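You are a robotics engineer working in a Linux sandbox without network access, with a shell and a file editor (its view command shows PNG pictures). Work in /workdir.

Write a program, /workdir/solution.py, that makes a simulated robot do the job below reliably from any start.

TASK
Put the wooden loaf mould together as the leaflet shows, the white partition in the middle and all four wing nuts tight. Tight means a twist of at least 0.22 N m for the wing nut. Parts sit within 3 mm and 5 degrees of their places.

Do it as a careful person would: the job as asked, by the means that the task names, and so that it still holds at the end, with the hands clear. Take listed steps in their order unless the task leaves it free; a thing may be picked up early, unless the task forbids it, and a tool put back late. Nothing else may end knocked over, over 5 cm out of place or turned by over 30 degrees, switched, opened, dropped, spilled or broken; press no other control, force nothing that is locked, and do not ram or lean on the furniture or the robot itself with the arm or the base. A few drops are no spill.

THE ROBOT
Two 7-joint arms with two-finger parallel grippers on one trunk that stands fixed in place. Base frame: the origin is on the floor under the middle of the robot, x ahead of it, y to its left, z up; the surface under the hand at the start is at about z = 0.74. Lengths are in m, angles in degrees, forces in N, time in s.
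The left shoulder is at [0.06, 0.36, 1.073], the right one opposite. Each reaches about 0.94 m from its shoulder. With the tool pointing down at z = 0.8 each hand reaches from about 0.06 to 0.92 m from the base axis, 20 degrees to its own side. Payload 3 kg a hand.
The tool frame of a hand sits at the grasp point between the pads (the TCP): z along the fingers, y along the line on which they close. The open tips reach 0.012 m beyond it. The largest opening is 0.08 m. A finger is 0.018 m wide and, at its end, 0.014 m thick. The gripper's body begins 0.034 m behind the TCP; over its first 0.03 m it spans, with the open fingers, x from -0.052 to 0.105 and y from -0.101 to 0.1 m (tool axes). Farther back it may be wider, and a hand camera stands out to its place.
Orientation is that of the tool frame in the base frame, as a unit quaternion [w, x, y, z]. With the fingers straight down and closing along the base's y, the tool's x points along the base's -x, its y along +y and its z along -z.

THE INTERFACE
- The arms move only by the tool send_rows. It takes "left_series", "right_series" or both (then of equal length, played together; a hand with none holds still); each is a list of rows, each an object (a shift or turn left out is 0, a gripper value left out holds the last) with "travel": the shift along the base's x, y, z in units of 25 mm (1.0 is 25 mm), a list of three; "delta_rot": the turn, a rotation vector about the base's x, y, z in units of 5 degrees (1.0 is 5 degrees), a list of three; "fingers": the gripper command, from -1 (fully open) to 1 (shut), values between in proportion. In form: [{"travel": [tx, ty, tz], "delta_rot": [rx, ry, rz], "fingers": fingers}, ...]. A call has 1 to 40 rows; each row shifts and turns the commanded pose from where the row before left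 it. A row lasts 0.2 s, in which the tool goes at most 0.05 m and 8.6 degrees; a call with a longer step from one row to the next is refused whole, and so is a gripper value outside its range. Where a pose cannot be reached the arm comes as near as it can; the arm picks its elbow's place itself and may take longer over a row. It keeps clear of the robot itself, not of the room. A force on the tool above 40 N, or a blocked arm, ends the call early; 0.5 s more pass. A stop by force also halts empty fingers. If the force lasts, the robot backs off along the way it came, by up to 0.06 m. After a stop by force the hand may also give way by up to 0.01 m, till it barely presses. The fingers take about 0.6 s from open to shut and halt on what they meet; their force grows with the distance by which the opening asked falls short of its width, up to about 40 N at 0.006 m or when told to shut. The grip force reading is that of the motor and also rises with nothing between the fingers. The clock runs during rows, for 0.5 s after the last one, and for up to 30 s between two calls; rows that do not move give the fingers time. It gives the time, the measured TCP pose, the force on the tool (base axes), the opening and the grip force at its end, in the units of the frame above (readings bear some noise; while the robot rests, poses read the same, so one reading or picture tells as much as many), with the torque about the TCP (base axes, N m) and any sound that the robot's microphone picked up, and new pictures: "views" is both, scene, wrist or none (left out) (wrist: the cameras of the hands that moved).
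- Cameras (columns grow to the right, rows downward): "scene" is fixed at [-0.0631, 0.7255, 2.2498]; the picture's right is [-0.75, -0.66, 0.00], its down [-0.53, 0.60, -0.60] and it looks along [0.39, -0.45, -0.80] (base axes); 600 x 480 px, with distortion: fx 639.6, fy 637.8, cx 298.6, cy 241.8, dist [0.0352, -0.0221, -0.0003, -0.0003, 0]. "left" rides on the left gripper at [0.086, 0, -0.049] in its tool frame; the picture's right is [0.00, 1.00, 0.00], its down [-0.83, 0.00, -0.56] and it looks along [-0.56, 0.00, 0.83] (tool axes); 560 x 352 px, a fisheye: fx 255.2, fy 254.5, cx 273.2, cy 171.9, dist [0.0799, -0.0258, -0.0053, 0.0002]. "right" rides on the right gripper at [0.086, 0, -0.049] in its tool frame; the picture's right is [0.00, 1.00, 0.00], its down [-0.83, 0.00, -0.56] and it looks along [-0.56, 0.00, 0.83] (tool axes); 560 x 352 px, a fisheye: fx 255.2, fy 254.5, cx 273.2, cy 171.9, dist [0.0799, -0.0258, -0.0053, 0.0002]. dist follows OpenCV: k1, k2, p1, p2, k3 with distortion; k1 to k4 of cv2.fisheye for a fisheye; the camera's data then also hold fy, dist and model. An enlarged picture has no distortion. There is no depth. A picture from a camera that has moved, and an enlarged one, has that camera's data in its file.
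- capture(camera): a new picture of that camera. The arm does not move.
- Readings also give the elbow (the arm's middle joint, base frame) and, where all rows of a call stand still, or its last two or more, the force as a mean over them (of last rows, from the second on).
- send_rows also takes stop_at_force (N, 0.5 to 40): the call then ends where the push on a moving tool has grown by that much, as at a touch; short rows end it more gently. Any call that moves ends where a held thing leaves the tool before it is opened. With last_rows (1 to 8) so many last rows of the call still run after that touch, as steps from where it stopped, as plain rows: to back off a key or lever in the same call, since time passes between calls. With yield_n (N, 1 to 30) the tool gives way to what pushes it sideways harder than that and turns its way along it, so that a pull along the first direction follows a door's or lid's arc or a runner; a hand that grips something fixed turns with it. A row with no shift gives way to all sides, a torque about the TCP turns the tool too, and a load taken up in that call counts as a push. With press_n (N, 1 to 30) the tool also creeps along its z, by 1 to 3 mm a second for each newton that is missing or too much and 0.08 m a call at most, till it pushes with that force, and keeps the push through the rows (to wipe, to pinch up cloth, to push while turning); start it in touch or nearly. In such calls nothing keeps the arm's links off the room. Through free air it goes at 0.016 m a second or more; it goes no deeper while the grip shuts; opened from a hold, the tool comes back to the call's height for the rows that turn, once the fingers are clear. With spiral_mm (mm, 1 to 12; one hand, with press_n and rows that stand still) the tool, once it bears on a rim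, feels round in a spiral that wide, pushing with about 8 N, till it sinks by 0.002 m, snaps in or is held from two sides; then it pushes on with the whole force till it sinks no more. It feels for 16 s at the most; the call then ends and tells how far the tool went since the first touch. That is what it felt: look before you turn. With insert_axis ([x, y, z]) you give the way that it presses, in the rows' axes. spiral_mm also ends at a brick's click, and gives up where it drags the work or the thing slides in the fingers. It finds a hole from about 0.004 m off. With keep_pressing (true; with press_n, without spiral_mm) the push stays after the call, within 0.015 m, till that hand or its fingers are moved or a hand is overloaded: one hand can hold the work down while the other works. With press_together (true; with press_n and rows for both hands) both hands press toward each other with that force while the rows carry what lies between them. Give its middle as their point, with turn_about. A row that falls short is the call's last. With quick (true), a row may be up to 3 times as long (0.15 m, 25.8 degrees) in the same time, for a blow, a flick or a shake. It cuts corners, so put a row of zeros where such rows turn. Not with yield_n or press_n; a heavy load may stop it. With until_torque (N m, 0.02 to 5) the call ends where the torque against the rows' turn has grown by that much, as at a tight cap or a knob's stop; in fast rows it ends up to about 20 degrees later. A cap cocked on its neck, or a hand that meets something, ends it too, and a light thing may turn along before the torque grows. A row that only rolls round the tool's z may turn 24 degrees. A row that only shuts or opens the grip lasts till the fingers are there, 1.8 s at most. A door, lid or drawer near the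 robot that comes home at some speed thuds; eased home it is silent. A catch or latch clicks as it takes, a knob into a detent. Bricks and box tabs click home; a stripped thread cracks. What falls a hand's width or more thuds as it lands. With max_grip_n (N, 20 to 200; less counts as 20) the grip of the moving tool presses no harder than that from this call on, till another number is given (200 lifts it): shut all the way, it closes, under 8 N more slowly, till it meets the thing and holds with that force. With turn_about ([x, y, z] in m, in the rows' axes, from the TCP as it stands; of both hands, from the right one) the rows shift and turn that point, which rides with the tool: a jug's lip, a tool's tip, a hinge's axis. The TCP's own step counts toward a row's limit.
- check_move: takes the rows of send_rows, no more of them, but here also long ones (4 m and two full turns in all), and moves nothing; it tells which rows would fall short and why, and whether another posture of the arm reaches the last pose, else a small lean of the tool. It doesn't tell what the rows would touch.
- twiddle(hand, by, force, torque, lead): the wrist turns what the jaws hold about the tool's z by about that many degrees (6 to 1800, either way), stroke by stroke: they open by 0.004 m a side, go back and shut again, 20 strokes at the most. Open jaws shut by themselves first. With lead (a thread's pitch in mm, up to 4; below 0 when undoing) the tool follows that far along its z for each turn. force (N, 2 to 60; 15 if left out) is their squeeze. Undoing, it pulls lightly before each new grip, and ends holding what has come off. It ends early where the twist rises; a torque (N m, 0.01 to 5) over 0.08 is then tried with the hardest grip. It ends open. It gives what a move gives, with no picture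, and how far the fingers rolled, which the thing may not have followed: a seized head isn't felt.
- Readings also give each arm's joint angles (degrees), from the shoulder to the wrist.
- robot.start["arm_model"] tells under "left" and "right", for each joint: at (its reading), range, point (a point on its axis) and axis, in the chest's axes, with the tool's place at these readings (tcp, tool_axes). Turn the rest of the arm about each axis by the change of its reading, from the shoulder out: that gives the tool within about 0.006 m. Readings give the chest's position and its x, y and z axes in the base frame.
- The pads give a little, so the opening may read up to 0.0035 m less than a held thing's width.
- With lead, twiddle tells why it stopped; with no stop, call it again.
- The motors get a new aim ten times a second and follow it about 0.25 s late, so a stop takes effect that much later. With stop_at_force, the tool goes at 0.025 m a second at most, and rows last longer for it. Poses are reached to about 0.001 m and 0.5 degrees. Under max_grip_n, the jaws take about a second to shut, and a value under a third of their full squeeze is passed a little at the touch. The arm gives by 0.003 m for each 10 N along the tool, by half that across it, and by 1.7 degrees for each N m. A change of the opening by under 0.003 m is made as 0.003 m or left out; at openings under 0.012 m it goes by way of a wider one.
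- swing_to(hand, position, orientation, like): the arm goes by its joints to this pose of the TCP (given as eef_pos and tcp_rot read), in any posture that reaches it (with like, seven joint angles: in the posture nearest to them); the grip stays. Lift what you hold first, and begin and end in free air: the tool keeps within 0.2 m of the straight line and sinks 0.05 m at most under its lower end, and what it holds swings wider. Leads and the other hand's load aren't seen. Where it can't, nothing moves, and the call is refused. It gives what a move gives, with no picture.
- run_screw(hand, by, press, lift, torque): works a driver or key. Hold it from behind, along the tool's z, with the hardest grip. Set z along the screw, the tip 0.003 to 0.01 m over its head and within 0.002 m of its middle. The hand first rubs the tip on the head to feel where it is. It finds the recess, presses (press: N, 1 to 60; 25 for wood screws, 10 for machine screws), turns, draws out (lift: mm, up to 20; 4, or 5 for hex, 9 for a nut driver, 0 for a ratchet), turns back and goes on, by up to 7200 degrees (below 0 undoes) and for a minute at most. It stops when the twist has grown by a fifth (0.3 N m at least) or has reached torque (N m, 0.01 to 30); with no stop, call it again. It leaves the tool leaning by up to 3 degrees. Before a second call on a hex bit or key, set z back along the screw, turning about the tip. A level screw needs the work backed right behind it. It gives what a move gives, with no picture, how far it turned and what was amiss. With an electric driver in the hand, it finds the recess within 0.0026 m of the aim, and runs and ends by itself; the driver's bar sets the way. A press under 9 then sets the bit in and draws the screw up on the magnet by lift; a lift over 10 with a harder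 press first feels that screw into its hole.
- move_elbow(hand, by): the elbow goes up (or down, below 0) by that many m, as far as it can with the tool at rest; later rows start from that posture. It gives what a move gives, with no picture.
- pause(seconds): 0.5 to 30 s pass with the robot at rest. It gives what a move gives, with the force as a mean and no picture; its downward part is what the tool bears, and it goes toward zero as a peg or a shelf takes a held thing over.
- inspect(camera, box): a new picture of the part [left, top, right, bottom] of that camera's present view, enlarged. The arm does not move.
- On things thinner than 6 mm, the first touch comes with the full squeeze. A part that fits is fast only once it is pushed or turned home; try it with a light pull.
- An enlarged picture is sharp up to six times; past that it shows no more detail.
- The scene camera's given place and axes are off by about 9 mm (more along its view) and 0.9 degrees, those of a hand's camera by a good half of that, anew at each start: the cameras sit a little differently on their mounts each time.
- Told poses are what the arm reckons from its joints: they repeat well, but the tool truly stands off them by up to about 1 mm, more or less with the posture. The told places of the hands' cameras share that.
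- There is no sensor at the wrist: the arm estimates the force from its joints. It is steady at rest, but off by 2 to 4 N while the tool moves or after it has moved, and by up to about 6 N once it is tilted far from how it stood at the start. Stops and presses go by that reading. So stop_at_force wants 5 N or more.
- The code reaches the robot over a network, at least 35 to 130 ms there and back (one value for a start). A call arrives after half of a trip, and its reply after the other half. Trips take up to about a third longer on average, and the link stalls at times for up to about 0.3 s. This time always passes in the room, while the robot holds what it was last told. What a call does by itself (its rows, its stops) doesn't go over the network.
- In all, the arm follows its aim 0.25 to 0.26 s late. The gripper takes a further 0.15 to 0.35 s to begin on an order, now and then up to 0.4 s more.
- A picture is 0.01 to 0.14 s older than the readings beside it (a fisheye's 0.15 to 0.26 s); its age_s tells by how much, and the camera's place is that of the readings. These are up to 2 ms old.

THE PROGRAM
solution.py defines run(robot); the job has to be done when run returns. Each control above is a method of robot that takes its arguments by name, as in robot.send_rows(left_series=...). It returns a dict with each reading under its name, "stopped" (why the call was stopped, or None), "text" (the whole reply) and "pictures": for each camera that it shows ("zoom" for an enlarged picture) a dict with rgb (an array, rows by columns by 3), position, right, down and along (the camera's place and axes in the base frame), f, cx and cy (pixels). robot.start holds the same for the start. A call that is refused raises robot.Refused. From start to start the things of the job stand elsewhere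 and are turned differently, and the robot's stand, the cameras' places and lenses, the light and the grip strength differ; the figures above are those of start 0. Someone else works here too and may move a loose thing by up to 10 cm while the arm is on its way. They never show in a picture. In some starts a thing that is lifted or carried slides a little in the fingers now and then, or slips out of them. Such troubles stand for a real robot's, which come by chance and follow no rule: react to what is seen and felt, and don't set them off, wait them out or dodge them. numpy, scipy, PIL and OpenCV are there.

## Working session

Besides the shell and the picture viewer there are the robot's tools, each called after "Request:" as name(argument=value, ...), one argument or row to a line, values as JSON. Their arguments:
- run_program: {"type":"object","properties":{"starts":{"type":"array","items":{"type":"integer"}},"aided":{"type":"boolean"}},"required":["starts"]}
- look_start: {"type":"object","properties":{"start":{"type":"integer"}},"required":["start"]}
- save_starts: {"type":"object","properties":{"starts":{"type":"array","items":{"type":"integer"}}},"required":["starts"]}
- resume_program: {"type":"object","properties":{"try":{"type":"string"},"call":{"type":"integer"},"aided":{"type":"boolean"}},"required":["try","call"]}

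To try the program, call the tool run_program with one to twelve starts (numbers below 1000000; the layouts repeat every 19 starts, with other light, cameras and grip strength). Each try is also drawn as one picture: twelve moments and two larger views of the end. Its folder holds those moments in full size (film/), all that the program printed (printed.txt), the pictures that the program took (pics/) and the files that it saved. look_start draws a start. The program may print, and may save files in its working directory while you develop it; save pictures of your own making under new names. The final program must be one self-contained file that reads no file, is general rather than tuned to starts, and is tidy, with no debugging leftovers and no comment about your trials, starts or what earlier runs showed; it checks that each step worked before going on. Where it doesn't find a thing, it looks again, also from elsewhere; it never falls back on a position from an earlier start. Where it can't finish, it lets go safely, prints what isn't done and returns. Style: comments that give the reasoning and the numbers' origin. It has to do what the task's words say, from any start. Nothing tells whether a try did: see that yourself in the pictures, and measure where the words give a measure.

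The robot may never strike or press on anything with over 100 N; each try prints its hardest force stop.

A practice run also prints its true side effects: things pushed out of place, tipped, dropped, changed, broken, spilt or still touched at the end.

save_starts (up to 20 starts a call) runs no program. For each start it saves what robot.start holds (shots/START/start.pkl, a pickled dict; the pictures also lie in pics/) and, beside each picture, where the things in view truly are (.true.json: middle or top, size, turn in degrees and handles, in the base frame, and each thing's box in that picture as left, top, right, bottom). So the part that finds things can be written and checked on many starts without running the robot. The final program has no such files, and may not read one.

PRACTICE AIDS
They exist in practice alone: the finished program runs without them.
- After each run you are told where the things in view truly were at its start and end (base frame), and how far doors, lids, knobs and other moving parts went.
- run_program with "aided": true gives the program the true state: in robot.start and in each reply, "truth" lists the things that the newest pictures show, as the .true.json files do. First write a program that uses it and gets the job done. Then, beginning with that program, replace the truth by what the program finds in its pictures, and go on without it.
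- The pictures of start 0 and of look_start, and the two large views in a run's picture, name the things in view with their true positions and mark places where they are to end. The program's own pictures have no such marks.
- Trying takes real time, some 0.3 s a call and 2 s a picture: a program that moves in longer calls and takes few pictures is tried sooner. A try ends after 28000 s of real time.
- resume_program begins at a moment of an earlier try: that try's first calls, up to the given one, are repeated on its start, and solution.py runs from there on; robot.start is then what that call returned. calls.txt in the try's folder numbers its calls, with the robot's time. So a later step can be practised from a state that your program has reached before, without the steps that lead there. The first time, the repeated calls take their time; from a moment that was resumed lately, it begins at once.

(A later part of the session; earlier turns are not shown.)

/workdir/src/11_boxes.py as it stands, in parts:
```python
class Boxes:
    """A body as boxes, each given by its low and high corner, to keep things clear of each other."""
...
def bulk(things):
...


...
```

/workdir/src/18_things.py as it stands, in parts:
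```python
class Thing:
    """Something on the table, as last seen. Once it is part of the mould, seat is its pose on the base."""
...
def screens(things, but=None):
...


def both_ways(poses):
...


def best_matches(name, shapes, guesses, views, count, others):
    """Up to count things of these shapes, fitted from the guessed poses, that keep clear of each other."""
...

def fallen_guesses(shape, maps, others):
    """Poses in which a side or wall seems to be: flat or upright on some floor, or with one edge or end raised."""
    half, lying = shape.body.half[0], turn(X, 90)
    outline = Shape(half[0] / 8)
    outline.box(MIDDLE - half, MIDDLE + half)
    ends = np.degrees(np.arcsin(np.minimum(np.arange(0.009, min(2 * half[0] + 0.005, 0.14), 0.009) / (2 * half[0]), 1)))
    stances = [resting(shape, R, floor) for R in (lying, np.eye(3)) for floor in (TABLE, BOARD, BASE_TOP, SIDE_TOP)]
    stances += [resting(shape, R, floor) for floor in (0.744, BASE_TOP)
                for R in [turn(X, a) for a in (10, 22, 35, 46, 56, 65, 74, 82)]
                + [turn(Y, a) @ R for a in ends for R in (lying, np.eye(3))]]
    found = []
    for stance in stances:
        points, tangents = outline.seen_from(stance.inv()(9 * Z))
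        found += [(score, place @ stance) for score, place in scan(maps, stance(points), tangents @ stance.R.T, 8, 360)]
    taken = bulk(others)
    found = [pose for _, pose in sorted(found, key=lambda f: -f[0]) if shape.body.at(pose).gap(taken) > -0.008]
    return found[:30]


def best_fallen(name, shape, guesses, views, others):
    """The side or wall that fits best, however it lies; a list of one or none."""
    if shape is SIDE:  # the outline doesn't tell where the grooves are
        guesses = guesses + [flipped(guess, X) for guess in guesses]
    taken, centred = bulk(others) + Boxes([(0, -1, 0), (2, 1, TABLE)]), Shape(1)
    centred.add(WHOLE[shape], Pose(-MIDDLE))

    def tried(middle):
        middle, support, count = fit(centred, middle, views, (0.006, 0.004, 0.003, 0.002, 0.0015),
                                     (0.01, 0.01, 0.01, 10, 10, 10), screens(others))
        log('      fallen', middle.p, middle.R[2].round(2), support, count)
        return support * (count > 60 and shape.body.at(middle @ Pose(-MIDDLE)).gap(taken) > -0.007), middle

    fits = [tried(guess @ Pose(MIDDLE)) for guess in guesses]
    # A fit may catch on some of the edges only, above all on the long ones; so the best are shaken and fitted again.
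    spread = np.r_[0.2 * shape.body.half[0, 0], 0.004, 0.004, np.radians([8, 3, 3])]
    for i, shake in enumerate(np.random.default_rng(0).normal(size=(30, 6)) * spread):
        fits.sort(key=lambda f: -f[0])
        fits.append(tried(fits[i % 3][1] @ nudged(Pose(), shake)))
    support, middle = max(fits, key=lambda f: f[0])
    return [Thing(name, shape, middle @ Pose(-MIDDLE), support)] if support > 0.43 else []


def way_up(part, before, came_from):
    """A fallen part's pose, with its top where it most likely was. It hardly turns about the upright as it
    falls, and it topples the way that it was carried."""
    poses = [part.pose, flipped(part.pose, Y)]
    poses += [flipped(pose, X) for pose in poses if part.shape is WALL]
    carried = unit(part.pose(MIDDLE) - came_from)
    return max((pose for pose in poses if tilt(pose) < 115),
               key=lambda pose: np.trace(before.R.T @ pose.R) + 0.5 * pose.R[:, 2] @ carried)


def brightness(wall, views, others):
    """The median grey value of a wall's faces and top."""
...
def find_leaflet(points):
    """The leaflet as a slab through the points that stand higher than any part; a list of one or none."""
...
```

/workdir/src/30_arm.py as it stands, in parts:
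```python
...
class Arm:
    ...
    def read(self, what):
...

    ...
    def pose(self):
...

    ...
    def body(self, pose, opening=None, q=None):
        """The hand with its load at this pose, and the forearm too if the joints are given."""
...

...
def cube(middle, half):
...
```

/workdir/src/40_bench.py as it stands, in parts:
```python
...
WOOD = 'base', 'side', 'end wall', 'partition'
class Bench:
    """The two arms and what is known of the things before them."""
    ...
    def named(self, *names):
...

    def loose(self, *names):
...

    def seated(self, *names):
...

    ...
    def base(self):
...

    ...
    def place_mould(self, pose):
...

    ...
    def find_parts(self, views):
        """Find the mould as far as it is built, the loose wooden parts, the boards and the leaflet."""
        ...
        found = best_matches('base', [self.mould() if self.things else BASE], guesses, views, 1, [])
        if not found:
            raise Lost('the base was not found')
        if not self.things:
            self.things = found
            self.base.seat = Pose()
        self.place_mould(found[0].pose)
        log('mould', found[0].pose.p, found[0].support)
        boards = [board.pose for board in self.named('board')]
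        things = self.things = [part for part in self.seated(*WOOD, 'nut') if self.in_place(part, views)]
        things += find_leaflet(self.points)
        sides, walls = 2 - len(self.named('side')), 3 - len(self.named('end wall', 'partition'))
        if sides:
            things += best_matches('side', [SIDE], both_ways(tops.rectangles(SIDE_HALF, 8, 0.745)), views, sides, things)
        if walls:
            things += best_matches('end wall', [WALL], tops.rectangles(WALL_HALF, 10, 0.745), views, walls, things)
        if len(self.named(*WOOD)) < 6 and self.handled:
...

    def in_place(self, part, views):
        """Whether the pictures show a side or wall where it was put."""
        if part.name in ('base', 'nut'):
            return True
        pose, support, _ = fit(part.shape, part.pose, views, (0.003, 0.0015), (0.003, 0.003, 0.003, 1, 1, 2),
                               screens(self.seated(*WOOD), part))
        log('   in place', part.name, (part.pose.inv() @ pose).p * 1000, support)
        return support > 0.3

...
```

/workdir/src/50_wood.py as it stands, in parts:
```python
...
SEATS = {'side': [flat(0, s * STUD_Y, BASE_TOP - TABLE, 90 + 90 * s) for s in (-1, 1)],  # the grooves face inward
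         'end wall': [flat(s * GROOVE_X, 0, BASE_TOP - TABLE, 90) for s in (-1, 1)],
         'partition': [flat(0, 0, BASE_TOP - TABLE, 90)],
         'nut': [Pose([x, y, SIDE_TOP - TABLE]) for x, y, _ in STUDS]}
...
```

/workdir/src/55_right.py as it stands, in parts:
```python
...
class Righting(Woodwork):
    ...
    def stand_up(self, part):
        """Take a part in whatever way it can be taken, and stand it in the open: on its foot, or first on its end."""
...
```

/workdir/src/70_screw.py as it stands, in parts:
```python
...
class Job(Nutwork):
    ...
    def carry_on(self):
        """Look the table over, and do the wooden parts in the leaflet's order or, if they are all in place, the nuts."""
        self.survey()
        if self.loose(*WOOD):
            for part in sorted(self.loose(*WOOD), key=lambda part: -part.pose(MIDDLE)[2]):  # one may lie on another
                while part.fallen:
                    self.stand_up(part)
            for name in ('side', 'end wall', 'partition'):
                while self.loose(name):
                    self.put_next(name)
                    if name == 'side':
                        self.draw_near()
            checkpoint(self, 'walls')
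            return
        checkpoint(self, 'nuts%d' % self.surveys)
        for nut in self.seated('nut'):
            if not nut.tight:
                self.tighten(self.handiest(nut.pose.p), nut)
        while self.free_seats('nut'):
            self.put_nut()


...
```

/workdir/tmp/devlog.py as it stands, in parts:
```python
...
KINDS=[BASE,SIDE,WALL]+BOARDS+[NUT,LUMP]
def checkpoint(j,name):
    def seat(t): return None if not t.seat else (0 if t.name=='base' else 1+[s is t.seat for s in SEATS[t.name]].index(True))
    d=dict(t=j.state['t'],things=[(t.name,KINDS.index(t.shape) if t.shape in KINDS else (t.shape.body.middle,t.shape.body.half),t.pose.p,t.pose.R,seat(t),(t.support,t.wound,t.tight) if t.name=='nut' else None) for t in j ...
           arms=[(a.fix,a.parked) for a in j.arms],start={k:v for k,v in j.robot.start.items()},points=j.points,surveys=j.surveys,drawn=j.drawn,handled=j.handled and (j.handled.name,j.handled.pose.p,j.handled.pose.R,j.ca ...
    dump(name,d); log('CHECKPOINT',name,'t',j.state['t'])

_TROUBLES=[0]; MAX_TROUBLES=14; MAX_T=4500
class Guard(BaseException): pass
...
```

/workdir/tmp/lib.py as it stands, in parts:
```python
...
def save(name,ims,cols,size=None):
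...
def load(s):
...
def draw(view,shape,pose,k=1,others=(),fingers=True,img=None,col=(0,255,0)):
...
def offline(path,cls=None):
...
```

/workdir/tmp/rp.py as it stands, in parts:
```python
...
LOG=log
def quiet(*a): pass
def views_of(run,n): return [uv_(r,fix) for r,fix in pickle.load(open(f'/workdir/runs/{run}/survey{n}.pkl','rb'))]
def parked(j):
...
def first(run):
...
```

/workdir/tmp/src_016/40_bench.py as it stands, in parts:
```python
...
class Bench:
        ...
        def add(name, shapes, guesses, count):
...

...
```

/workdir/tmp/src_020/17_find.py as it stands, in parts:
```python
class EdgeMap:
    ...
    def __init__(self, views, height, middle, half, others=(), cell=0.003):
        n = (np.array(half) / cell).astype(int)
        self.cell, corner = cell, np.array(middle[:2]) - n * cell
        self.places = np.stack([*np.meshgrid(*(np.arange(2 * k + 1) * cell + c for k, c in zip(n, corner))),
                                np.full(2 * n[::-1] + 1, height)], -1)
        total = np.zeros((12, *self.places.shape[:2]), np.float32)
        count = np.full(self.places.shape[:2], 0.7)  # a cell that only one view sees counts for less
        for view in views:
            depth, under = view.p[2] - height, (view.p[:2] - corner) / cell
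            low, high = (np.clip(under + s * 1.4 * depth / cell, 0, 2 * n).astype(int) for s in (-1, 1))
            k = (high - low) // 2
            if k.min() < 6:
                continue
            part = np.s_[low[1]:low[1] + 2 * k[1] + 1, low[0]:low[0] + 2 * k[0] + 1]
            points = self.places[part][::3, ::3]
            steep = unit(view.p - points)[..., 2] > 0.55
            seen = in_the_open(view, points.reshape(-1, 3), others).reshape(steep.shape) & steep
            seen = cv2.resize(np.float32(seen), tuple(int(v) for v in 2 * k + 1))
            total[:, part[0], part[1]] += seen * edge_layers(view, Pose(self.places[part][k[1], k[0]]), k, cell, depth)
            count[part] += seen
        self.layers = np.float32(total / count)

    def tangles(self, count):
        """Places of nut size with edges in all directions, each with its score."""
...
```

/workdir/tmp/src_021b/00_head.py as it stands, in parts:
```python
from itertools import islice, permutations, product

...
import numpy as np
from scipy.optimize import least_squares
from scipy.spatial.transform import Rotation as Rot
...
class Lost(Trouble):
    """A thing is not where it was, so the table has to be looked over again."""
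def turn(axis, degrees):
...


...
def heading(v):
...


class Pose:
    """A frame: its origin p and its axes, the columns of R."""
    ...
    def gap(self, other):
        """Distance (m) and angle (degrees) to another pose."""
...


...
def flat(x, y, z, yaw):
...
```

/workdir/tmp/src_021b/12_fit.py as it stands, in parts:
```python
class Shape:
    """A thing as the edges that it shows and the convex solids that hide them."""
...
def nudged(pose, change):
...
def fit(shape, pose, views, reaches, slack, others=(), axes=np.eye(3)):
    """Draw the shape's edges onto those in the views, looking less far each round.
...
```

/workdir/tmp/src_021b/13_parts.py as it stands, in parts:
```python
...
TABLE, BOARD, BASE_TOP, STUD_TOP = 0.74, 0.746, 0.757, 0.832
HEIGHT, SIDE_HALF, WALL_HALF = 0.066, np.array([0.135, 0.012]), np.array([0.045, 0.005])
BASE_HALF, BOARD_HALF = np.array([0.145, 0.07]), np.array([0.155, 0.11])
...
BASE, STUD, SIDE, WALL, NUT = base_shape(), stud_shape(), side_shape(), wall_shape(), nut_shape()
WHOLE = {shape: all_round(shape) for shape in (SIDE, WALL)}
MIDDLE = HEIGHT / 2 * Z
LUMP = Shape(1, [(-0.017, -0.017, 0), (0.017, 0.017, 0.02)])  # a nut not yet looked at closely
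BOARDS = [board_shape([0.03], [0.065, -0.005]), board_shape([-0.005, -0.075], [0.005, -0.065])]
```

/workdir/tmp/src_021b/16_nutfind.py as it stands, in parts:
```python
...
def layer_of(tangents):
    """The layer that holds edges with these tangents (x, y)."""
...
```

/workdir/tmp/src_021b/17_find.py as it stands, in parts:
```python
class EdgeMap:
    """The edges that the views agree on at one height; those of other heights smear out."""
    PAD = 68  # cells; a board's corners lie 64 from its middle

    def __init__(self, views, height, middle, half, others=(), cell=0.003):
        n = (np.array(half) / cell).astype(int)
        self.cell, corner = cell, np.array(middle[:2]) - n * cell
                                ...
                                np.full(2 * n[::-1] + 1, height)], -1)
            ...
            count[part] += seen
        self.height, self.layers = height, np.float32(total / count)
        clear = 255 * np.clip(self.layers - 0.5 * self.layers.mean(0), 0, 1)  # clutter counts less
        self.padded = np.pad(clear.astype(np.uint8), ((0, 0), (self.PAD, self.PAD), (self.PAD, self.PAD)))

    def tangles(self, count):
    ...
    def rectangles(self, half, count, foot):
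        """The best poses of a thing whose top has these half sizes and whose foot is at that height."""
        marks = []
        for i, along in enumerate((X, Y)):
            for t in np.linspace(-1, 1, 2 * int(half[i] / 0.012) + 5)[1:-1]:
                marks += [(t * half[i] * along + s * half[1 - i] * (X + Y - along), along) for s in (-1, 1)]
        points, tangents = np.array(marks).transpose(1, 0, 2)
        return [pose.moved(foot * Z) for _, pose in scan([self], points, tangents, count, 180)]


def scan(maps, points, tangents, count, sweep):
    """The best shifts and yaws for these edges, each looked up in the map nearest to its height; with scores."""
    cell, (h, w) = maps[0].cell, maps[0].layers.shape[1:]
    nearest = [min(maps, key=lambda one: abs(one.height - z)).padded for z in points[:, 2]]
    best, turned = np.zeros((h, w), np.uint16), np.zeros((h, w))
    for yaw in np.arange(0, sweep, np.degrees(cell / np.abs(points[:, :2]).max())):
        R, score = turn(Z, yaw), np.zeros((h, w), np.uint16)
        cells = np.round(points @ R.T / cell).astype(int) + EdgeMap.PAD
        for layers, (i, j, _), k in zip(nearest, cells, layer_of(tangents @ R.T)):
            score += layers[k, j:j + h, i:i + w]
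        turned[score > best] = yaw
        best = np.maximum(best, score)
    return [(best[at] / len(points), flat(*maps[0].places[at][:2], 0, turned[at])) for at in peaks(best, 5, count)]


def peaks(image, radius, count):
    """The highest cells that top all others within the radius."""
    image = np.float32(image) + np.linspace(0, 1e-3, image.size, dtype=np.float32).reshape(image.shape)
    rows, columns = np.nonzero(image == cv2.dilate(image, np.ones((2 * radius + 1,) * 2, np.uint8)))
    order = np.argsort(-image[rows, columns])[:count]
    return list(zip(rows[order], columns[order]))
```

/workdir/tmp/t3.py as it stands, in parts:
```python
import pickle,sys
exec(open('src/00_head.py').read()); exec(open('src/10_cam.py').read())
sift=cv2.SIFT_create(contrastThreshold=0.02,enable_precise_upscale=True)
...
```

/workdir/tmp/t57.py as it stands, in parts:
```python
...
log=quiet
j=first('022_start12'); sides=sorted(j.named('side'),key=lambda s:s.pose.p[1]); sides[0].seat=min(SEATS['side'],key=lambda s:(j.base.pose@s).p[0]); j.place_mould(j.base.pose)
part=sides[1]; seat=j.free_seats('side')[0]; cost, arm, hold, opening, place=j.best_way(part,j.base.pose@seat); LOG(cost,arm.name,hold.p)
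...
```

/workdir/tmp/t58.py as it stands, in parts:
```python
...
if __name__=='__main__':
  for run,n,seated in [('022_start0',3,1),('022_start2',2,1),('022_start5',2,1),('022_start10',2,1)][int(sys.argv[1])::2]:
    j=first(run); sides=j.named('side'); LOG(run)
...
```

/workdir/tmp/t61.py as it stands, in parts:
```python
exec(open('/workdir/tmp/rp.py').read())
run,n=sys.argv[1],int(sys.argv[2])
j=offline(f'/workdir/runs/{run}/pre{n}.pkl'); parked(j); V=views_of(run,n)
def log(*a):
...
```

```bash
cd /workdir; cat > tmp/t62.py <<'EOF'
# cache the cases of fallen parts: known things, views, last pose, truth
exec(open('/workdir/tmp/rp.py').read())
log=quiet
CASES={ # run: survey, seated sides, hand at the drop, truths (shape, middle)
 '022_start0':(3,(0.7272,0.0211,0.9071),[('side',(0.745,0.021,0.763))]),
 '022_start2':(2,(0.7449,-0.0797,0.9049),[('side',None)]),
 '022_start5':(2,(0.6793,0.167,0.9197),[('side',(0.685,0.262,0.827)),('wall',(0.7,0.391,0.779))]),
 '022_start8':(2,(0.4942,0.3198,0.9206),[('side',(0.506,0.295,0.761)),('wall',(0.537,0.425,0.779))]),
 '022_start10':(2,(0.6939,-0.1978,0.9269),[('side',(0.721,-0.237,0.757)),('wall',(0.623,-0.4,0.763)),('wall',(0.608,-0.443,0.779))]),
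 '022_start12':(2,(0.7205,0.2307,1.2463),[('side',(0.766,0.305,0.758))]),
}
for run,(n,hand,tr) in CASES.items():
    j=first(run); txt=open(f'/workdir/runs/{run}/log.txt').read(); txt=txt[:txt.index('DROP')]
    import re
    pushes=re.findall(r'push \S+ t=\S+ \[([^\]]*)\]',txt); shuts=re.findall(r'shut t=\S+ \[([^\]]*)\]',txt)
    v=lambda s:np.array([float(x) for x in s.split(',')])
    sides=j.named('side'); held=min(sides,key=lambda t:np.linalg.norm(t.pose.p[:2]-v(shuts[-1])[:2]))
    if pushes and len(shuts)>1:
        o=[s for s in sides if s is not held][0]; o.seat=min(SEATS['side'],key=lambda s:np.linalg.norm((j.base.pose@s).p[:2]-v(pushes[-1])[:2])); j.place_mould(j.base.pose)
    j.came_from=held.pose(MIDDLE); held.pose=Pose(np.array(hand)-0.053*Z,held.pose.R); j.things.remove(held); j.handled=held; j.surveys=n-1
    exec(open('/workdir/tmp/devlog.py').read().split('def checkpoint')[1].split('_TROUBLES')[0].join(['def checkpoint','']))
    KINDS=[BASE,SIDE,WALL]+BOARDS+[NUT,LUMP]
    def dump(name,obj): pickle.dump(obj,open(name+'.pkl','wb'))
    for a,(r,fix) in zip(j.arms,pickle.load(open(f'/workdir/runs/{run}/survey{n}.pkl','rb'))[::7]): a.fix=fix
    for t in j.named('nut'): t.wound,t.tight=0,False
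    checkpoint(j,f'/workdir/runs/{run}/pre{n}'); LOG(run,len(j.seated('side')))
EOF
python3 tmp/t62.py; for r in 025_start2 025_start8 025_start14 025_start10; do python3 - <<EOF
import pickle
d=pickle.load(open('/workdir/runs/$r/pre2.pkl','rb')); h=d['handled']; print('$r',h[0],h[1].round(3),h[2][:,0].round(2))
EOF
done
```

```text
022_start0 1
022_start2 1
022_start5 1
022_start8 0
022_start10 1
022_start12 1
025_start2 side [0.623 0.199 0.918] [ 0.2  -0.98 -0.01]
025_start8 side [0.53  0.327 0.896] [0.13 0.99 0.07]
025_start14 end wall [0.638 0.32  0.796] [0.98 0.18 0.  ]
025_start10 side [ 0.737 -0.126  0.87 ] [ 0.05  1.   -0.  ]
```

```bash
cd /workdir; cp -r src tmp/src_027; python3 - <<'EOF'
def sub(p,a,b):
    s=open(p).read(); assert s.count(a)==1,(p,a,s.count(a)); open(p,'w').write(s.replace(a,b))
s=open('src/17_find.py').read()
i=s.index('        marks = []\n'); k=s.index('def peaks')
s=s[:i]+'''        marks = []
        for i, along in enumerate((X, Y)):
            for t in np.linspace(-1, 1, 2 * int(half[i] / 0.012) + 5)[1:-1]:
                marks += [(t * half[i] * along + s * half[1 - i] * (X + Y - along), along) for s in (-1, 1)]
        points, tangents = np.array(marks).transpose(1, 0, 2)
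        pad, (h, w) = int(np.hypot(*half) / self.cell) + 1, self.places.shape[:2]
        layers = np.pad((255 * self.clear).astype(np.uint8), ((0, 0), (pad, pad), (pad, pad)))
        best, turned = np.zeros((h, w), np.uint16), np.zeros((h, w))
        for yaw in np.arange(0, 180, np.degrees(self.cell / half[0])):
            R, score = turn(Z, yaw), np.zeros((h, w), np.uint16)
            for (i, j, _), k in zip(np.round(points @ R.T / self.cell).astype(int) + pad, layer_of(tangents @ R.T)):
                score += layers[k, j:j + h, i:i + w]
            turned[score > best] = yaw
            best = np.maximum(best, score)
        return [flat(*self.places[at][:2], foot, turned[at]) for at in peaks(best, 5, count)]


class EdgeStack:
    """Edge maps of all heights round a place, to find a side or wall in whatever way it has come to lie."""
    CELL = np.array([0.003, 0.003, 0.0075])

    def __init__(self, views, middle):
        maps = [EdgeMap(views, height, middle, (0.36, 0.36)) for height in np.arange(0.743, 0.91, self.CELL[2])]
        self.places, self.edges = np.array([one.places for one in maps]), np.stack([one.clear for one in maps], 1)

    def erase(self, body):
        """Leave out the edges of what is known to be there."""
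        for box in body:
            self.edges[:, (np.abs((self.places - box.middle) @ box.axes[0].T) < box.half + 0.004).all(-1)] = 0

    def scores(self, edges, outline, p, R):
        """How well an outline shows at many poses: as a matched filter, with edges that face up counting most."""
        points, tangents, face, other = np.float32(outline.marks).transpose(1, 0, 2)
        p, R = np.float32((p - self.places[0, 0, 0]) / self.CELL + 0.5), np.float32(R).transpose(0, 2, 1)
        at = np.clip((points / np.float32(self.CELL[0]) @ R * np.float32(self.CELL[0] / self.CELL) + p[:, None]).astype(int), 0, np.array(edges.shape[:0:-1]) - 1)
        up = R[:, :, 2]
        weight = np.clip(0.5 + np.maximum(up @ face.T, up @ other.T), 0, 1) * (1 - (up @ tangents.T) ** 2)
        found = edges[layer_of(tangents @ R), at[..., 2], at[..., 1], at[..., 0]]
        return (weight * (found - 0.1)).sum(1) / np.sqrt(weight.sum(1))

    def search(self, half, seeds, spread):
        """Poses of the middle of a box with these half sizes, the best first.

        It is thrown at random onto all sorts of floors round the seeds, and the best throws climb on by
        random steps: first among edges that are made three times as wide, then among the true ones.
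        """
        dice, outline, n = np.random.default_rng(0), Shape(half[0] / 6), 400000
        outline.box(-half, half)
        roll = np.where(dice.uniform(size=n) < 0.4, dice.choice([0, 90], n), dice.uniform(0, 180, n))
        pitch = dice.normal(size=n) * dice.choice([2, 8, 25], n)
        R = Rot.from_euler('xyz', np.c_[roll, pitch, dice.uniform(0, 360, n)], degrees=True).as_matrix()
        p = dice.choice(seeds, n) + dice.normal(size=(n, 3)) * dice.choice(spread, (n, 1))
        p[:, 2] = TABLE + np.abs(R[:, 2]) @ half + dice.uniform(size=n) * dice.choice([0.007, 0.02, 0.02, 0.1], n)
        wide = maximum_filter(self.edges, (1, 1, 5, 5))
        score = np.concatenate([self.scores(wide, outline, p[i:i + 10000], R[i:i + 10000]) for i in range(0, n, 10000)])
        for edges, count, size in ((wide, 6000, 1), (self.edges, 1500, 0.5), (self.edges, 1000, 0.25)):
            p, R = (part[np.argsort(-score)[:count]] for part in (p, R))
            score = self.scores(edges, outline, p, R)
            for _ in range(60):
                # A long box is loose along its length and about it.
                step = size * dice.normal(size=(count, 6)) * (dice.uniform(size=(count, 6)) < 0.5)
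                step *= [0.2 * half[0], 0.008, 0.008, 0.25, 0.01 / half[0], 0.01 / half[0]]
                new = p + (R @ step[:, :3, None])[..., 0], R @ Rot.from_rotvec(step[:, 3:]).as_matrix()
                gain = self.scores(edges, outline, *new) - score
                p[gain > 0], R[gain > 0], score = new[0][gain > 0], new[1][gain > 0], score + np.maximum(gain, 0)
        self.dbg = np.sort(score)[::-1]
        return [Pose(p[i], R[i]) for i in np.argsort(-score)]


'''+s[k:]
s=s.replace('''    PAD = 68  # cells; a board's corners lie 64 from its middle

''','').replace('''        self.height, self.layers = height, np.float32(total / count)
        clear = 255 * np.clip(self.layers - 0.5 * self.layers.mean(0), 0, 1)  # clutter counts less
        self.padded = np.pad(clear.astype(np.uint8), ((0, 0), (self.PAD, self.PAD), (self.PAD, self.PAD)))
''','''        self.layers = np.float32(total / count)
        self.clear = np.clip(self.layers - 0.5 * self.layers.mean(0), 0, 1)  # clutter counts less
''')
open('src/17_find.py','w').write(s)
sub('src/00_head.py','from scipy.optimize','from scipy.ndimage import maximum_filter\nfrom scipy.optimize')
EOF
cat > tmp/cases.py <<'EOF'
CASES=[('022_start0',3,[('side',(0.745,0.021,0.763))]),
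 ('022_start2',2,[('side',None)]),
 ('022_start5',2,[('side',(0.685,0.262,0.827)),('wall',(0.7,0.391,0.779))]),
 ('022_start8',2,[('side',(0.506,0.295,0.761)),('wall',(0.537,0.425,0.779))]),
 ('022_start10',2,[('side',(0.721,-0.237,0.757)),('wall',(0.623,-0.4,0.763)),('wall',(0.608,-0.443,0.779))]),
 ('022_start12',2,[('side',(0.766,0.305,0.758))]),
 ('025_start2',2,[('side',(0.632,0.203,0.822)),('wall',(0.608,0.307,0.779))]),
 ('025_start12',2,[('side',(0.795,0.18,0.762))]),
 ('025_start8',2,[('side',(0.504,0.325,0.812)),('wall',(0.538,0.425,0.779))]),
 ('025_start10',2,[('side',(0.722,-0.157,0.776))]),
]
EOF
cat > tmp/t63.py <<'EOF'
exec(open('/workdir/tmp/rp.py').read()); exec(open('/workdir/tmp/cases.py').read())
import os
log=quiet
for run,n,tr in CASES[int(sys.argv[1])::2]:
    j=offline(f'/workdir/runs/{run}/pre{n}.pkl'); parked(j); V=views_of(run,n)
    last=j.handled.pose; t0=time.time(); f=f'/workdir/tmp/stack_{run}.pkl'
    S=EdgeStack.__new__(EdgeStack)
    if os.path.exists(f): S.places,S.edges=pickle.load(open(f,'rb')); S.edges=np.float32(S.edges)
    else: S=EdgeStack(V,last(MIDDLE)); pickle.dump((np.float32(S.places),np.float16(S.edges)),open(f,'wb'))
    known=[t for t in j.things if t.seat or t.name=='leaflet' or t.name in('side',) and np.linalg.norm(t.pose.p-last.p)>0.01]
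    t1=time.time(); S.erase(bulk(known)); t2=time.time()
    G=S.search(SIDE.body.half[0],[last(MIDDLE)],(0.03,0.09)); 
    T=tr[0][1]
    LOG(run,'%.0f %.0f %.0fs'%(t1-t0,t2-t1,time.time()-t2),'best',G[0].p,G[0].R[2].round(2),S.dbg[0],'err',T and (G[0].p-T)*1000,'near',T and sum(np.linalg.norm(g.p-T)<0.008 for g in G), 'other', next((S.dbg[i] for i,g in enumerate(G) if np.linalg.norm(g.p-G[0].p)>0.03),0))
EOF
python3 tmp/t63.py 0 > tmp/o1.txt 2>&1 & python3 tmp/t63.py 1 > tmp/o2.txt 2>&1; wait; cut -c1-190 tmp/o1.txt tmp/o2.txt
```

```text
022_start0 30 1 7s best [0.7446,0.0217,0.7646] [-0.1 , 0.99,-0.04] 2.6347294 err [-0.364 , 0.7376, 1.5975] near 999 other 0
022_start5 28 0 7s best [0.4659,0.3218,0.7389] [0.  ,0.87,0.49] 2.1393306 err [-219.0633,  59.7772, -88.088 ] near 19 other 2.0984304
022_start10 26 0 6s best [ 0.7201,-0.2351, 0.7582] [0.03,1.  ,0.01] 2.7990081 err [-0.9409, 1.8843, 1.1999] near 963 other 0
025_start2 27 0 6s best [0.4078,0.2432,0.7621] [0.  ,0.5 ,0.87] 2.2489805 err [-224.1874,  40.1887, -59.8626] near 878 other 2.014758
025_start8 23 0 4s best [0.2519,0.2597,0.7309] [0.01,1.  ,0.05] 2.4988701 err [-252.0553, -65.3126, -81.1439] near 908 other 2.309276
022_start2 27 0 7s best [ 0.7515,-0.0705, 0.7722] [-0.02,-0.04, 1.  ] 2.7915225 err None near None other 0
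022_start8 25 0 6s best [0.5063,0.296 ,0.7634] [-0.06, 0.99, 0.13] 2.7691581 err [0.3231,0.981 ,2.3578] near 1000 other 0
022_start12 25 0 6s best [0.766 ,0.3043,0.7578] [0.01,1.  ,0.04] 2.689071 err [-0.0275,-0.741 ,-0.2056] near 996 other 0
025_start12 24 0 6s best [0.7893,0.1783,0.7632] [-0.08, 0.99,-0.06] 2.0279663 err [-5.6533,-1.6713, 1.1576] near 894 other 1.7260203
025_start10 25 0 5s best [ 0.7212,-0.1605, 0.7753] [ 0.02, 0.01,-1.  ] 2.6774774 err [-0.775 ,-3.4515,-0.72  ] near 929 other 0
```

```bash
cd /workdir; python3 - <<'EOF'
def sub(p,a,b):
    s=open(p).read(); assert s.count(a)==1,(p,a,s.count(a)); open(p,'w').write(s.replace(a,b))
s=open('src/17_find.py').read()
i=s.index('class EdgeStack'); k=s.index('def peaks')
s=s[:i]+'''class EdgeStack:
    """Edge maps of all heights round a place, to find a side or wall in whatever way it has come to lie."""
    CELL = np.array([0.003, 0.003, 0.0075], np.float32)

    def __init__(self, views, middle):
        maps = [EdgeMap(views, height, middle, (0.36, 0.36)) for height in np.arange(0.743, 0.91, self.CELL[2])]
        self.places, self.edges = np.array([one.places for one in maps]), np.stack([one.clear for one in maps], 1)

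    def erase(self, body):
        """Leave out the edges of what is known to be there."""
        for box in body:
            self.edges[:, (np.abs((self.places - box.middle) @ box.axes[0].T) < box.half + 0.004).all(-1)] = 0

    def scores(self, edges, outline, p, R):
        """How well a box shows at many poses: a matched filter, in which edges that face up count most."""
        points, tangents, face, other = np.float32(outline.marks).transpose(1, 0, 2)
        up, axes = np.float32(R[:, 2]), np.float32(R).transpose(0, 2, 1)
        cells = (points @ axes + np.float32(p - self.places[0, 0, 0])[:, None]) / self.CELL + 0.5
        i, j, k = np.clip(cells.astype(int), 0, np.array(edges.shape[:0:-1]) - 1).transpose(2, 0, 1)
        weight = np.clip(0.5 + np.maximum(up @ face.T, up @ other.T), 0, 1) * (1 - (up @ tangents.T) ** 2)
        score = (weight * (edges[layer_of(tangents @ axes), k, j, i] - 0.1)).sum(1) / np.sqrt(weight.sum(1))
        return score - 100 * np.maximum(TABLE - 0.003 - p[:, 2] + np.abs(up) @ outline.body.half[0], 0)

    def search(self, half, seeds):
        """The likeliest poses of the middle of a box with these half sizes.

        It is thrown at random onto all sorts of floors round the seeds, and the best throws climb on by
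        random steps: first among edges that are made wider, then among the true ones.
        """
        dice, outline, n = np.random.default_rng(0), Shape(half[0] / 6, (-half, half)), 400000
        outline.box(-half, half)
        roll = np.where(dice.uniform(size=n) < 0.4, dice.choice([0, 90], n), dice.uniform(0, 180, n))
        pitch = dice.normal(size=n) * dice.choice([2, 8, 25], n)
        R = Rot.from_euler('xyz', np.c_[roll, pitch, dice.uniform(0, 360, n)], degrees=True).as_matrix()
        p = dice.choice(seeds, n) + dice.normal(size=(n, 3)) * dice.choice([0.03, 0.09], (n, 1))
        p[:, 2] = TABLE + np.abs(R[:, 2]) @ half + dice.uniform(size=n) * dice.choice([0.007, 0.02, 0.02, 0.1], n)
        wide = maximum_filter(self.edges, (1, 1, 5, 5))
        score = np.concatenate([self.scores(wide, outline, p[i:i + 10000], R[i:i + 10000]) for i in range(0, n, 10000)])
        for edges, count, size in ((wide, 6000, 1), (self.edges, 1500, 0.5), (self.edges, 500, 0.25)):
            p, R = (part[scattered(score, p, count)] for part in (p, R))
            score = self.scores(edges, outline, p, R)
            for _ in range(80):
                # A long box is loose along its length and about it.
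                step = size * dice.normal(size=(len(p), 6)) * (dice.uniform(size=(len(p), 6)) < 0.5)
                step *= [0.2 * half[0], 0.008, 0.008, 0.25, 0.01 / half[0], 0.01 / half[0]]
                new = p + (R @ step[:, :3, None])[..., 0], R @ Rot.from_rotvec(step[:, 3:]).as_matrix()
                gain = self.scores(edges, outline, *new) - score
                p[gain > 0], R[gain > 0], score = new[0][gain > 0], new[1][gain > 0], score + np.maximum(gain, 0)
        self.dbg = score[scattered(score, p, 12)]
        return [Pose(p[i], R[i]) for i in scattered(score, p, 12)]


def scattered(scores, places, count):
    """The numbers of the best scores, with no more than one in twenty of them from the same 15 mm cube."""
    chosen, crowd = [], Counter()
    for i in np.argsort(-scores):
        cell = tuple(places[i] // 0.015)
        crowd[cell] += 1
        if crowd[cell] <= 1 + count / 20:
            chosen.append(i)
        if len(chosen) == count:
            break
    return chosen


'''+s[k:]
open('src/17_find.py','w').write(s)
sub('src/00_head.py','from itertools','from collections import Counter\nfrom itertools')

s=open('src/18_things.py').read()
i=s.index('def fallen_guesses'); k=s.index('def way_up')
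s=s[:i]+'''def best_fallen(name, shape, guesses, views, others):
    """The side or wall that fits best from these poses of its middle, however it lies; a list of one or none."""
    if shape is SIDE:  # the outline doesn't tell where the grooves are
        guesses = guesses + [guess @ Pose(R=turn(X, 180)) for guess in guesses]
    taken, centred = bulk(others) + Boxes([(0, -1, 0), (2, 1, TABLE)]), Shape(1)
    centred.add(WHOLE[shape], Pose(-MIDDLE))

    def tried(middle):
        middle, support, count = fit(centred, middle, views, (0.004, 0.003, 0.002, 0.0015),
                                     (0.01, 0.01, 0.01, 10, 10, 10), screens(others))
        log('      fallen', middle.p, middle.R[2].round(2), support, count)
        return support * (count > 60 and shape.body.at(middle @ Pose(-MIDDLE)).gap(taken) > -0.007), middle

    fits = [tried(guess) for guess in guesses]
    # A fit may catch on some of the edges only, above all on the long ones; so the best are shaken and fitted again.
    spread = np.r_[0.05 * shape.body.half[0, 0], 0.002, 0.002, np.radians([5, 2, 2])]
    for i, shake in enumerate(np.random.default_rng(0).normal(size=(15, 6)) * spread):
        fits.sort(key=lambda f: -f[0])
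        fits.append(tried(fits[i % 3][1] @ nudged(Pose(), shake)))
    support, middle = max(fits, key=lambda f: f[0])
    return [Thing(name, shape, middle @ Pose(-MIDDLE), support)] if support > 0.43 else []


'''+s[k:]
open('src/18_things.py','w').write(s)

s=open('src/40_bench.py').read()
i=s.index('        boards = [board.pose for board'); k=s.index('    def in_place')
s=s[:i]+'''        boards, before = [board.pose for board in self.named('board')], self.loose(*WOOD)
        things = self.things = [part for part in self.seated(*WOOD, 'nut') if self.in_place(part, views)]
        things += find_leaflet(self.points)
        for name, shape, half in (('side', SIDE, SIDE_HALF), ('end wall', WALL, WALL_HALF)):
            if self.lacking(shape):
                guesses = tops.rectangles(half, 10, 0.745)
                things += best_matches(name, [shape], both_ways(guesses) if shape is SIDE else guesses, views,
                                       self.lacking(shape), things)
        # A board's edges are faint, so each wall, if it stands in its cleats, also tells where one might lie.
        boards += both_ways(lows.rectangles(BOARD_HALF, 5, TABLE) + [
            Pose(wall.pose([s * 0.04, s * y, 0]) * [1, 1, 0] + TABLE * Z, wall.pose.R)
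            for wall in self.loose('end wall') for y in (0.03, -0.005) for s in (-1, 1)])
        things += best_matches('board', BOARDS, boards, views, 2, things)
        for board in self.named('board'):
            board.pose = flat(*board.pose.p[:2], TABLE, heading(board.pose.R[:, 0]))
        if len(self.named(*WOOD)) < 6 and self.handled:
            self.find_fallen(views, before)
        for thing in things:
            log('found', thing.name, thing.pose.p, heading(thing.pose.R[:, 0]), thing.support)
        if len(self.named(*WOOD)) < 6:
            if not any(part.fallen for part in self.loose(*WOOD)):
                raise Lost('not all the wooden parts were found')
            # What has fallen may hide the rest, so their places are kept clear till it has been taken away.
            things += [Thing('unseen', part.shape, part.pose) for part in before
                       if part.body.gap(bulk(self.named(*WOOD))) > -0.004]
        elif not self.named('partition'):
            max(self.loose('end wall'), key=lambda wall: brightness(wall, views, things)).name = 'partition'

    def lacking(self, shape):
        return (2 if shape is SIDE else 3) - sum(thing.shape is shape for thing in self.things)

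    def find_fallen(self, views, before):
        """Find the sides and walls that don't stand any more: round the one that was held last, or where they stood."""
        last = self.handled.pose
        stack = EdgeStack(views, last(MIDDLE))
        for name, shape in (('side', SIDE), ('end wall', WALL)):
            for _ in range(self.lacking(shape)):
                taken = bulk(self.named(*WOOD))
                seeds = [part.pose @ Pose(MIDDLE) for part in [self.handled, *before]
                         if part.shape is shape and (part is self.handled or part.body.gap(taken) > -0.004)]
                stack.erase(bulk(self.things))
                guesses = stack.search(shape.body.half[0], [last(MIDDLE)] + [seed.p for seed in seeds])
                log('   stack', stack.dbg.round(1))
                for part in best_fallen(name, shape, guesses + seeds, views, self.things):
                    part.pose = way_up(part, last, self.came_from)
                    log('FALLEN', name, part.pose(MIDDLE), part.pose.R[2].round(2), part.support)
                    self.things.append(part)

'''+s[k:]
open('src/40_bench.py','w').write(s)
sub('src/70_screw.py',"""                    self.stand_up(part)
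""","""                    self.stand_up(part)
            if len(self.named(*WOOD)) < 6:
                raise Lost('a wooden part was not seen')
""")
EOF
cat > tmp/t64.py <<'EOF'
exec(open('/workdir/tmp/rp.py').read()); exec(open('/workdir/tmp/cases.py').read())
import os
_init=EdgeStack.__init__
def init(S,V,m):
    f=f'/workdir/tmp/stack_{run}_{n}.pkl'
    if os.path.exists(f): S.places,S.edges=pickle.load(open(f,'rb')); S.edges=np.float32(S.edges)
    else: _init(S,V,m); pickle.dump((np.float32(S.places),np.float16(S.edges)),open(f,'wb'))
EdgeStack.__init__=init
def log(*a):
    if a[0].strip()=='fallen': F.append(a)
    if a[0]=='FALLEN':
        o=[f[3] for f in F if np.linalg.norm(f[1]-a[2])>0.015]
        LOG('    ',*a,'other %.2f'%max(o,default=0),'err %.1f'%min([np.linalg.norm(a[2]-T)*1000 for k,T in tr if T],default=-1)); F.clear()
    if a[0].strip()=='stack':
        if F: LOG('     none; best',*max(F,key=lambda f:f[3])); F.clear()
        LOG('    ',a[1][:6])
sel=CASES[int(sys.argv[1])::2] if len(sys.argv)<3 else [c for c in CASES if c[0] in sys.argv[2:]][int(sys.argv[1])::2]
for run,n,tr in sel:
    j=offline(f'/workdir/runs/{run}/pre{n}.pkl'); parked(j); V=views_of(run,n); F=[]; t0=time.time()
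    j.things=[t for t in j.things if t.seat or np.linalg.norm(t.pose.p-j.handled.pose.p)>1e-6]
    LOG(run,n)
    try: Bench.find_parts(j,V)
    except Lost as e: LOG('    ',e)
    if F: LOG('     none; best',*max(F,key=lambda f:f[3]))
    LOG('     %.0fs'%(time.time()-t0),[t.name for t in j.things if t.name in WOOD+('unseen','board')].__len__(),len(j.named('unseen')),len(j.named('board')))
EOF
for f in tmp/stack_0*.pkl; do r=${f#tmp/stack_}; r=${r%.pkl}; n=2; [ $r = 022_start0 ] && n=3; mv $f tmp/stack_${r}_$n.pkl; done
python3 tmp/t64.py 0 > tmp/o1.txt 2>&1 & python3 tmp/t64.py 1 > tmp/o2.txt 2>&1; wait; cut -c1-150 tmp/o1.txt tmp/o2.txt
```

```text
022_start0 3
     [2.6,2.6,2. ,1.9,1.9,1.8]
     FALLEN side [0.7436,0.0168,0.7617] [ 0.07,-1.  ,-0.  ] 0.5621 other 0.53 err 4.6
     27s 8 0 2
022_start5 2
     [1.7,1.7,1.6,1.6,1.6,1.6]
     not all the wooden parts were found
     none; best       fallen [0.6419,0.0515,0.7966] [-0.03,-0.08,-1.  ] 0.4016 2116
     28s 7 0 2
022_start10 2
     [2.7,2.7,2.3,2.2,2.2,2.1]
     FALLEN side [ 0.7313,-0.2054, 0.7545] [ 0.04,-1.  , 0.01] 0.4763 other 0.67 err 33.3
     [3.9,3.8,2.9,2.9,2.7,2.5]
     FALLEN end wall [ 0.6226,-0.4009, 0.7621] [-0.02, 1.  , 0.01] 0.7078 other 0.53 err 1.3
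     41s 8 0 2
025_start2 2
     [2. ,2. ,1.9,1.9,1.9,1.8]
     FALLEN side [0.6314,0.2027,0.8227] [-0.23,-0.34, 0.91] 0.6384 other 0.28 err 0.9
     [2.2,2.2,2.2,2.1,2.1,2.1]
     FALLEN end wall [0.609 ,0.3062,0.7798] [ 0.01,-0.14, 0.99] 0.7077 other 0.33 err 1.4
     35s 8 0 2
025_start8 2
     [2.3,2.3,2.1,2. ,2. ,1.9]
     FALLEN side [0.5039,0.3252,0.8124] [0.3 ,0.14,0.95] 0.7432 other 0.43 err 0.5
     [2. ,1.9,1.7,1.7,1.7,1.6]
     FALLEN end wall [0.5376,0.4269,0.7785] [-0.  ,-0.11, 0.99] 0.7322 other 0.40 err 2.0
     31s 8 0 2
022_start2 2
     13s 8 0 2
022_start8 2
     [2.7,2.7,2.2,2.1,2.1,2.1]
     FALLEN side [0.5058,0.2954,0.7617] [ 0.04, 0.99,-0.11] 0.6786 other 0.51 err 0.8
     27s 8 0 2
022_start12 2
     [2.7,2.7,2.2,2.2,2.1,2.1]
     FALLEN side [0.7662,0.3045,0.7574] [ 0.  ,-1.  , 0.01] 0.6246 other 0.51 err 0.8
     28s 8 0 2
025_start12 2
     [2. ,2. ,2. ,2. ,1.9,1.8]
     not all the wooden parts were found
     none; best       fallen [0.7949,0.1799,0.7626] [-0.07, 1.  ,-0.02] 0.6447 2297
     31s 7 0 2
025_start10 2
     16s 8 0 2
```

```bash
cd /workdir; cat > tmp/t65.py <<'EOF'
exec(open('/workdir/tmp/rp.py').read()); exec(open('/workdir/tmp/cases.py').read())
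log=quiet
for run,n in (('022_start5',2),('022_start10',2)):
    j=offline(f'/workdir/runs/{run}/pre{n}.pkl'); parked(j); V=views_of(run,n)
    LOG('before',[(t.pose.p.round(3),round(heading(t.pose.R[:,0]))) for t in j.named('board')])
    j.find_fallen=lambda *a:None
    try: Bench.find_parts(j,V)
    except Lost: pass
    for t in j.things: LOG(t.name,t.pose.p,round(heading(t.pose.R[:,0])),t.support, BOARDS.index(t.shape) if t.name=='board' else '')
    S=EdgeStack.__new__(EdgeStack); S.places,S.edges=pickle.load(open(f'/workdir/tmp/stack_{run}_{n}.pkl','rb')); S.edges=np.float32(S.edges)
    T=np.array([c for c in CASES if c[0]==run][0][2][0][1])
    S.erase(bulk(j.things))
    G=S.search(SIDE.body.half[0],[T]); LOG(S.dbg.round(2)); 
    for g in G[:4]: LOG(g.p,g.R[2].round(2),[round(SIDE.body.at(g@Pose(-MIDDLE)).gap(t.body),3) for t in j.things])
EOF
python3 tmp/t65.py | cut -c1-170
```

```text
before [(array([0.658, 0.358, 0.74 ]), -3), (array([ 0.666, -0.234,  0.74 ]), -3)]
base [0.6972,0.0583,0.74  ] 94 1 
side [0.6452,0.0549,0.7568] -86 1 
leaflet [0.9196,0.0773,0.8291] -87 1 
end wall [ 0.7009,-0.3112, 0.7454] 177 0.6605 
end wall [ 0.7058,-0.2405, 0.7456] 177 0.6215 
end wall [0.7001,0.3935,0.7444] 176 0.4985 
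board [ 0.6657,-0.2342, 0.74  ] -3 0.6661 1
board [0.6582,0.3577,0.74  ] 177 0.5097 0
[1.64,1.63,1.63,1.62,1.61,1.58,1.57,1.57,1.53,1.53,1.52,1.51]
[0.6403,0.0466,0.7981] [-0.  , 0.07, 1.  ] [-0.012, -0.022, 0.03, 0.03, 0.03, 0.03, 0.03, 0.03]
[0.4403,0.1259,0.7725] [ 0.01,-0.05, 1.  ] [0.03, 0.03, 0.03, 0.03, 0.03, 0.03, 0.03, 0.03]
[0.4424,0.1847,0.7729] [-0.01, 0.03, 1.  ] [0.03, 0.03, 0.03, 0.03, 0.03, 0.03, 0.03, 0.03]
[0.4403,0.2186,0.7731] [0.  ,0.06,1.  ] [0.03, 0.03, 0.03, 0.03, 0.03, 0.03, 0.03, 0.03]
before [(array([0.574, 0.261, 0.74 ]), 0), (array([ 0.586, -0.357,  0.74 ]), -13)]
base [ 0.6214,-0.0489, 0.7387] 89 1 
side [ 0.5694,-0.0476, 0.7557] -91 1 
leaflet [ 0.8765,-0.08  , 0.8268] -90 1 
end wall [0.6135,0.2907,0.7439] 0 0.7149 
end wall [ 0.6072,-0.4473, 0.7452] 167 0.6024 
board [0.5739,0.2608,0.74  ] 0 0.7227 0
board [ 0.5856,-0.3567, 0.74  ] -13 0.5278 0
[2.72,2.72,2.25,2.25,2.2 ,2.12,2.  ,1.98,1.87,1.85,1.84,1.84]
[ 0.7206,-0.2336, 0.7577] [ 0.03, 1.  ,-0.  ] [0.01, 0.03, 0.027, 0.03, 0.03, 0.03, -0.009]
[ 0.7196,-0.2348, 0.759 ] [0.03,1.  ,0.03] [0.009, 0.03, 0.029, 0.03, 0.03, 0.03, -0.007]
[ 0.7197,-0.2384, 0.7662] [-0.05, 0.97, 0.24] [0.011, 0.03, 0.03, 0.03, 0.03, 0.03, -0.006]
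[ 0.7206,-0.236 , 0.7651] [-0.05, 0.96, 0.27] [0.011, 0.03, 0.03, 0.03, 0.03, 0.03, -0.008]
```

```bash
cd /workdir; cat > tmp/t65.py <<'EOF'
exec(open('/workdir/tmp/rp.py').read()); exec(open('/workdir/tmp/cases.py').read())
log=quiet
run,n='022_start5',2
j=offline(f'/workdir/runs/{run}/pre{n}.pkl'); parked(j); V=views_of(run,n)
S=EdgeStack.__new__(EdgeStack); S.places,S.edges=pickle.load(open(f'/workdir/tmp/stack_{run}_{n}.pkl','rb')); S.edges=np.float32(S.edges)
T=np.array([0.685,0.262,0.827]); half=SIDE.body.half[0]
o=Shape(half[0]/6,(-half,half)); o.box(-half,half)
d=np.random.default_rng(0); N=100000
R=Rot.from_euler('xyz',np.c_[d.uniform(-30,30,N),d.uniform(-30,30,N),d.uniform(0,180,N)],degrees=True).as_matrix(); p=np.tile(T,(N,1))
s=S.scores(S.edges,o,p,R); i=s.argmax(); LOG(s[i],Rot.from_matrix(R[i]).as_euler('xyz',True),'low',T[2]-np.abs(R[i][2])@half)
w=maximum_filter(S.edges,(1,1,5,5)); LOG('wide',S.scores(w,o,p[i:i+1],R[i:i+1]))
P=Pose(T,R[i])@Pose(-MIDDLE)
save('a',[draw(v,WHOLE[SIDE],P) for v in V[:6]],3)
EOF
python3 tmp/t65.py | cut -c1-170
```

```text
1.291 [  2.3187, 20.8422,127.5257] low 0.7477
wide [1.9727]
```

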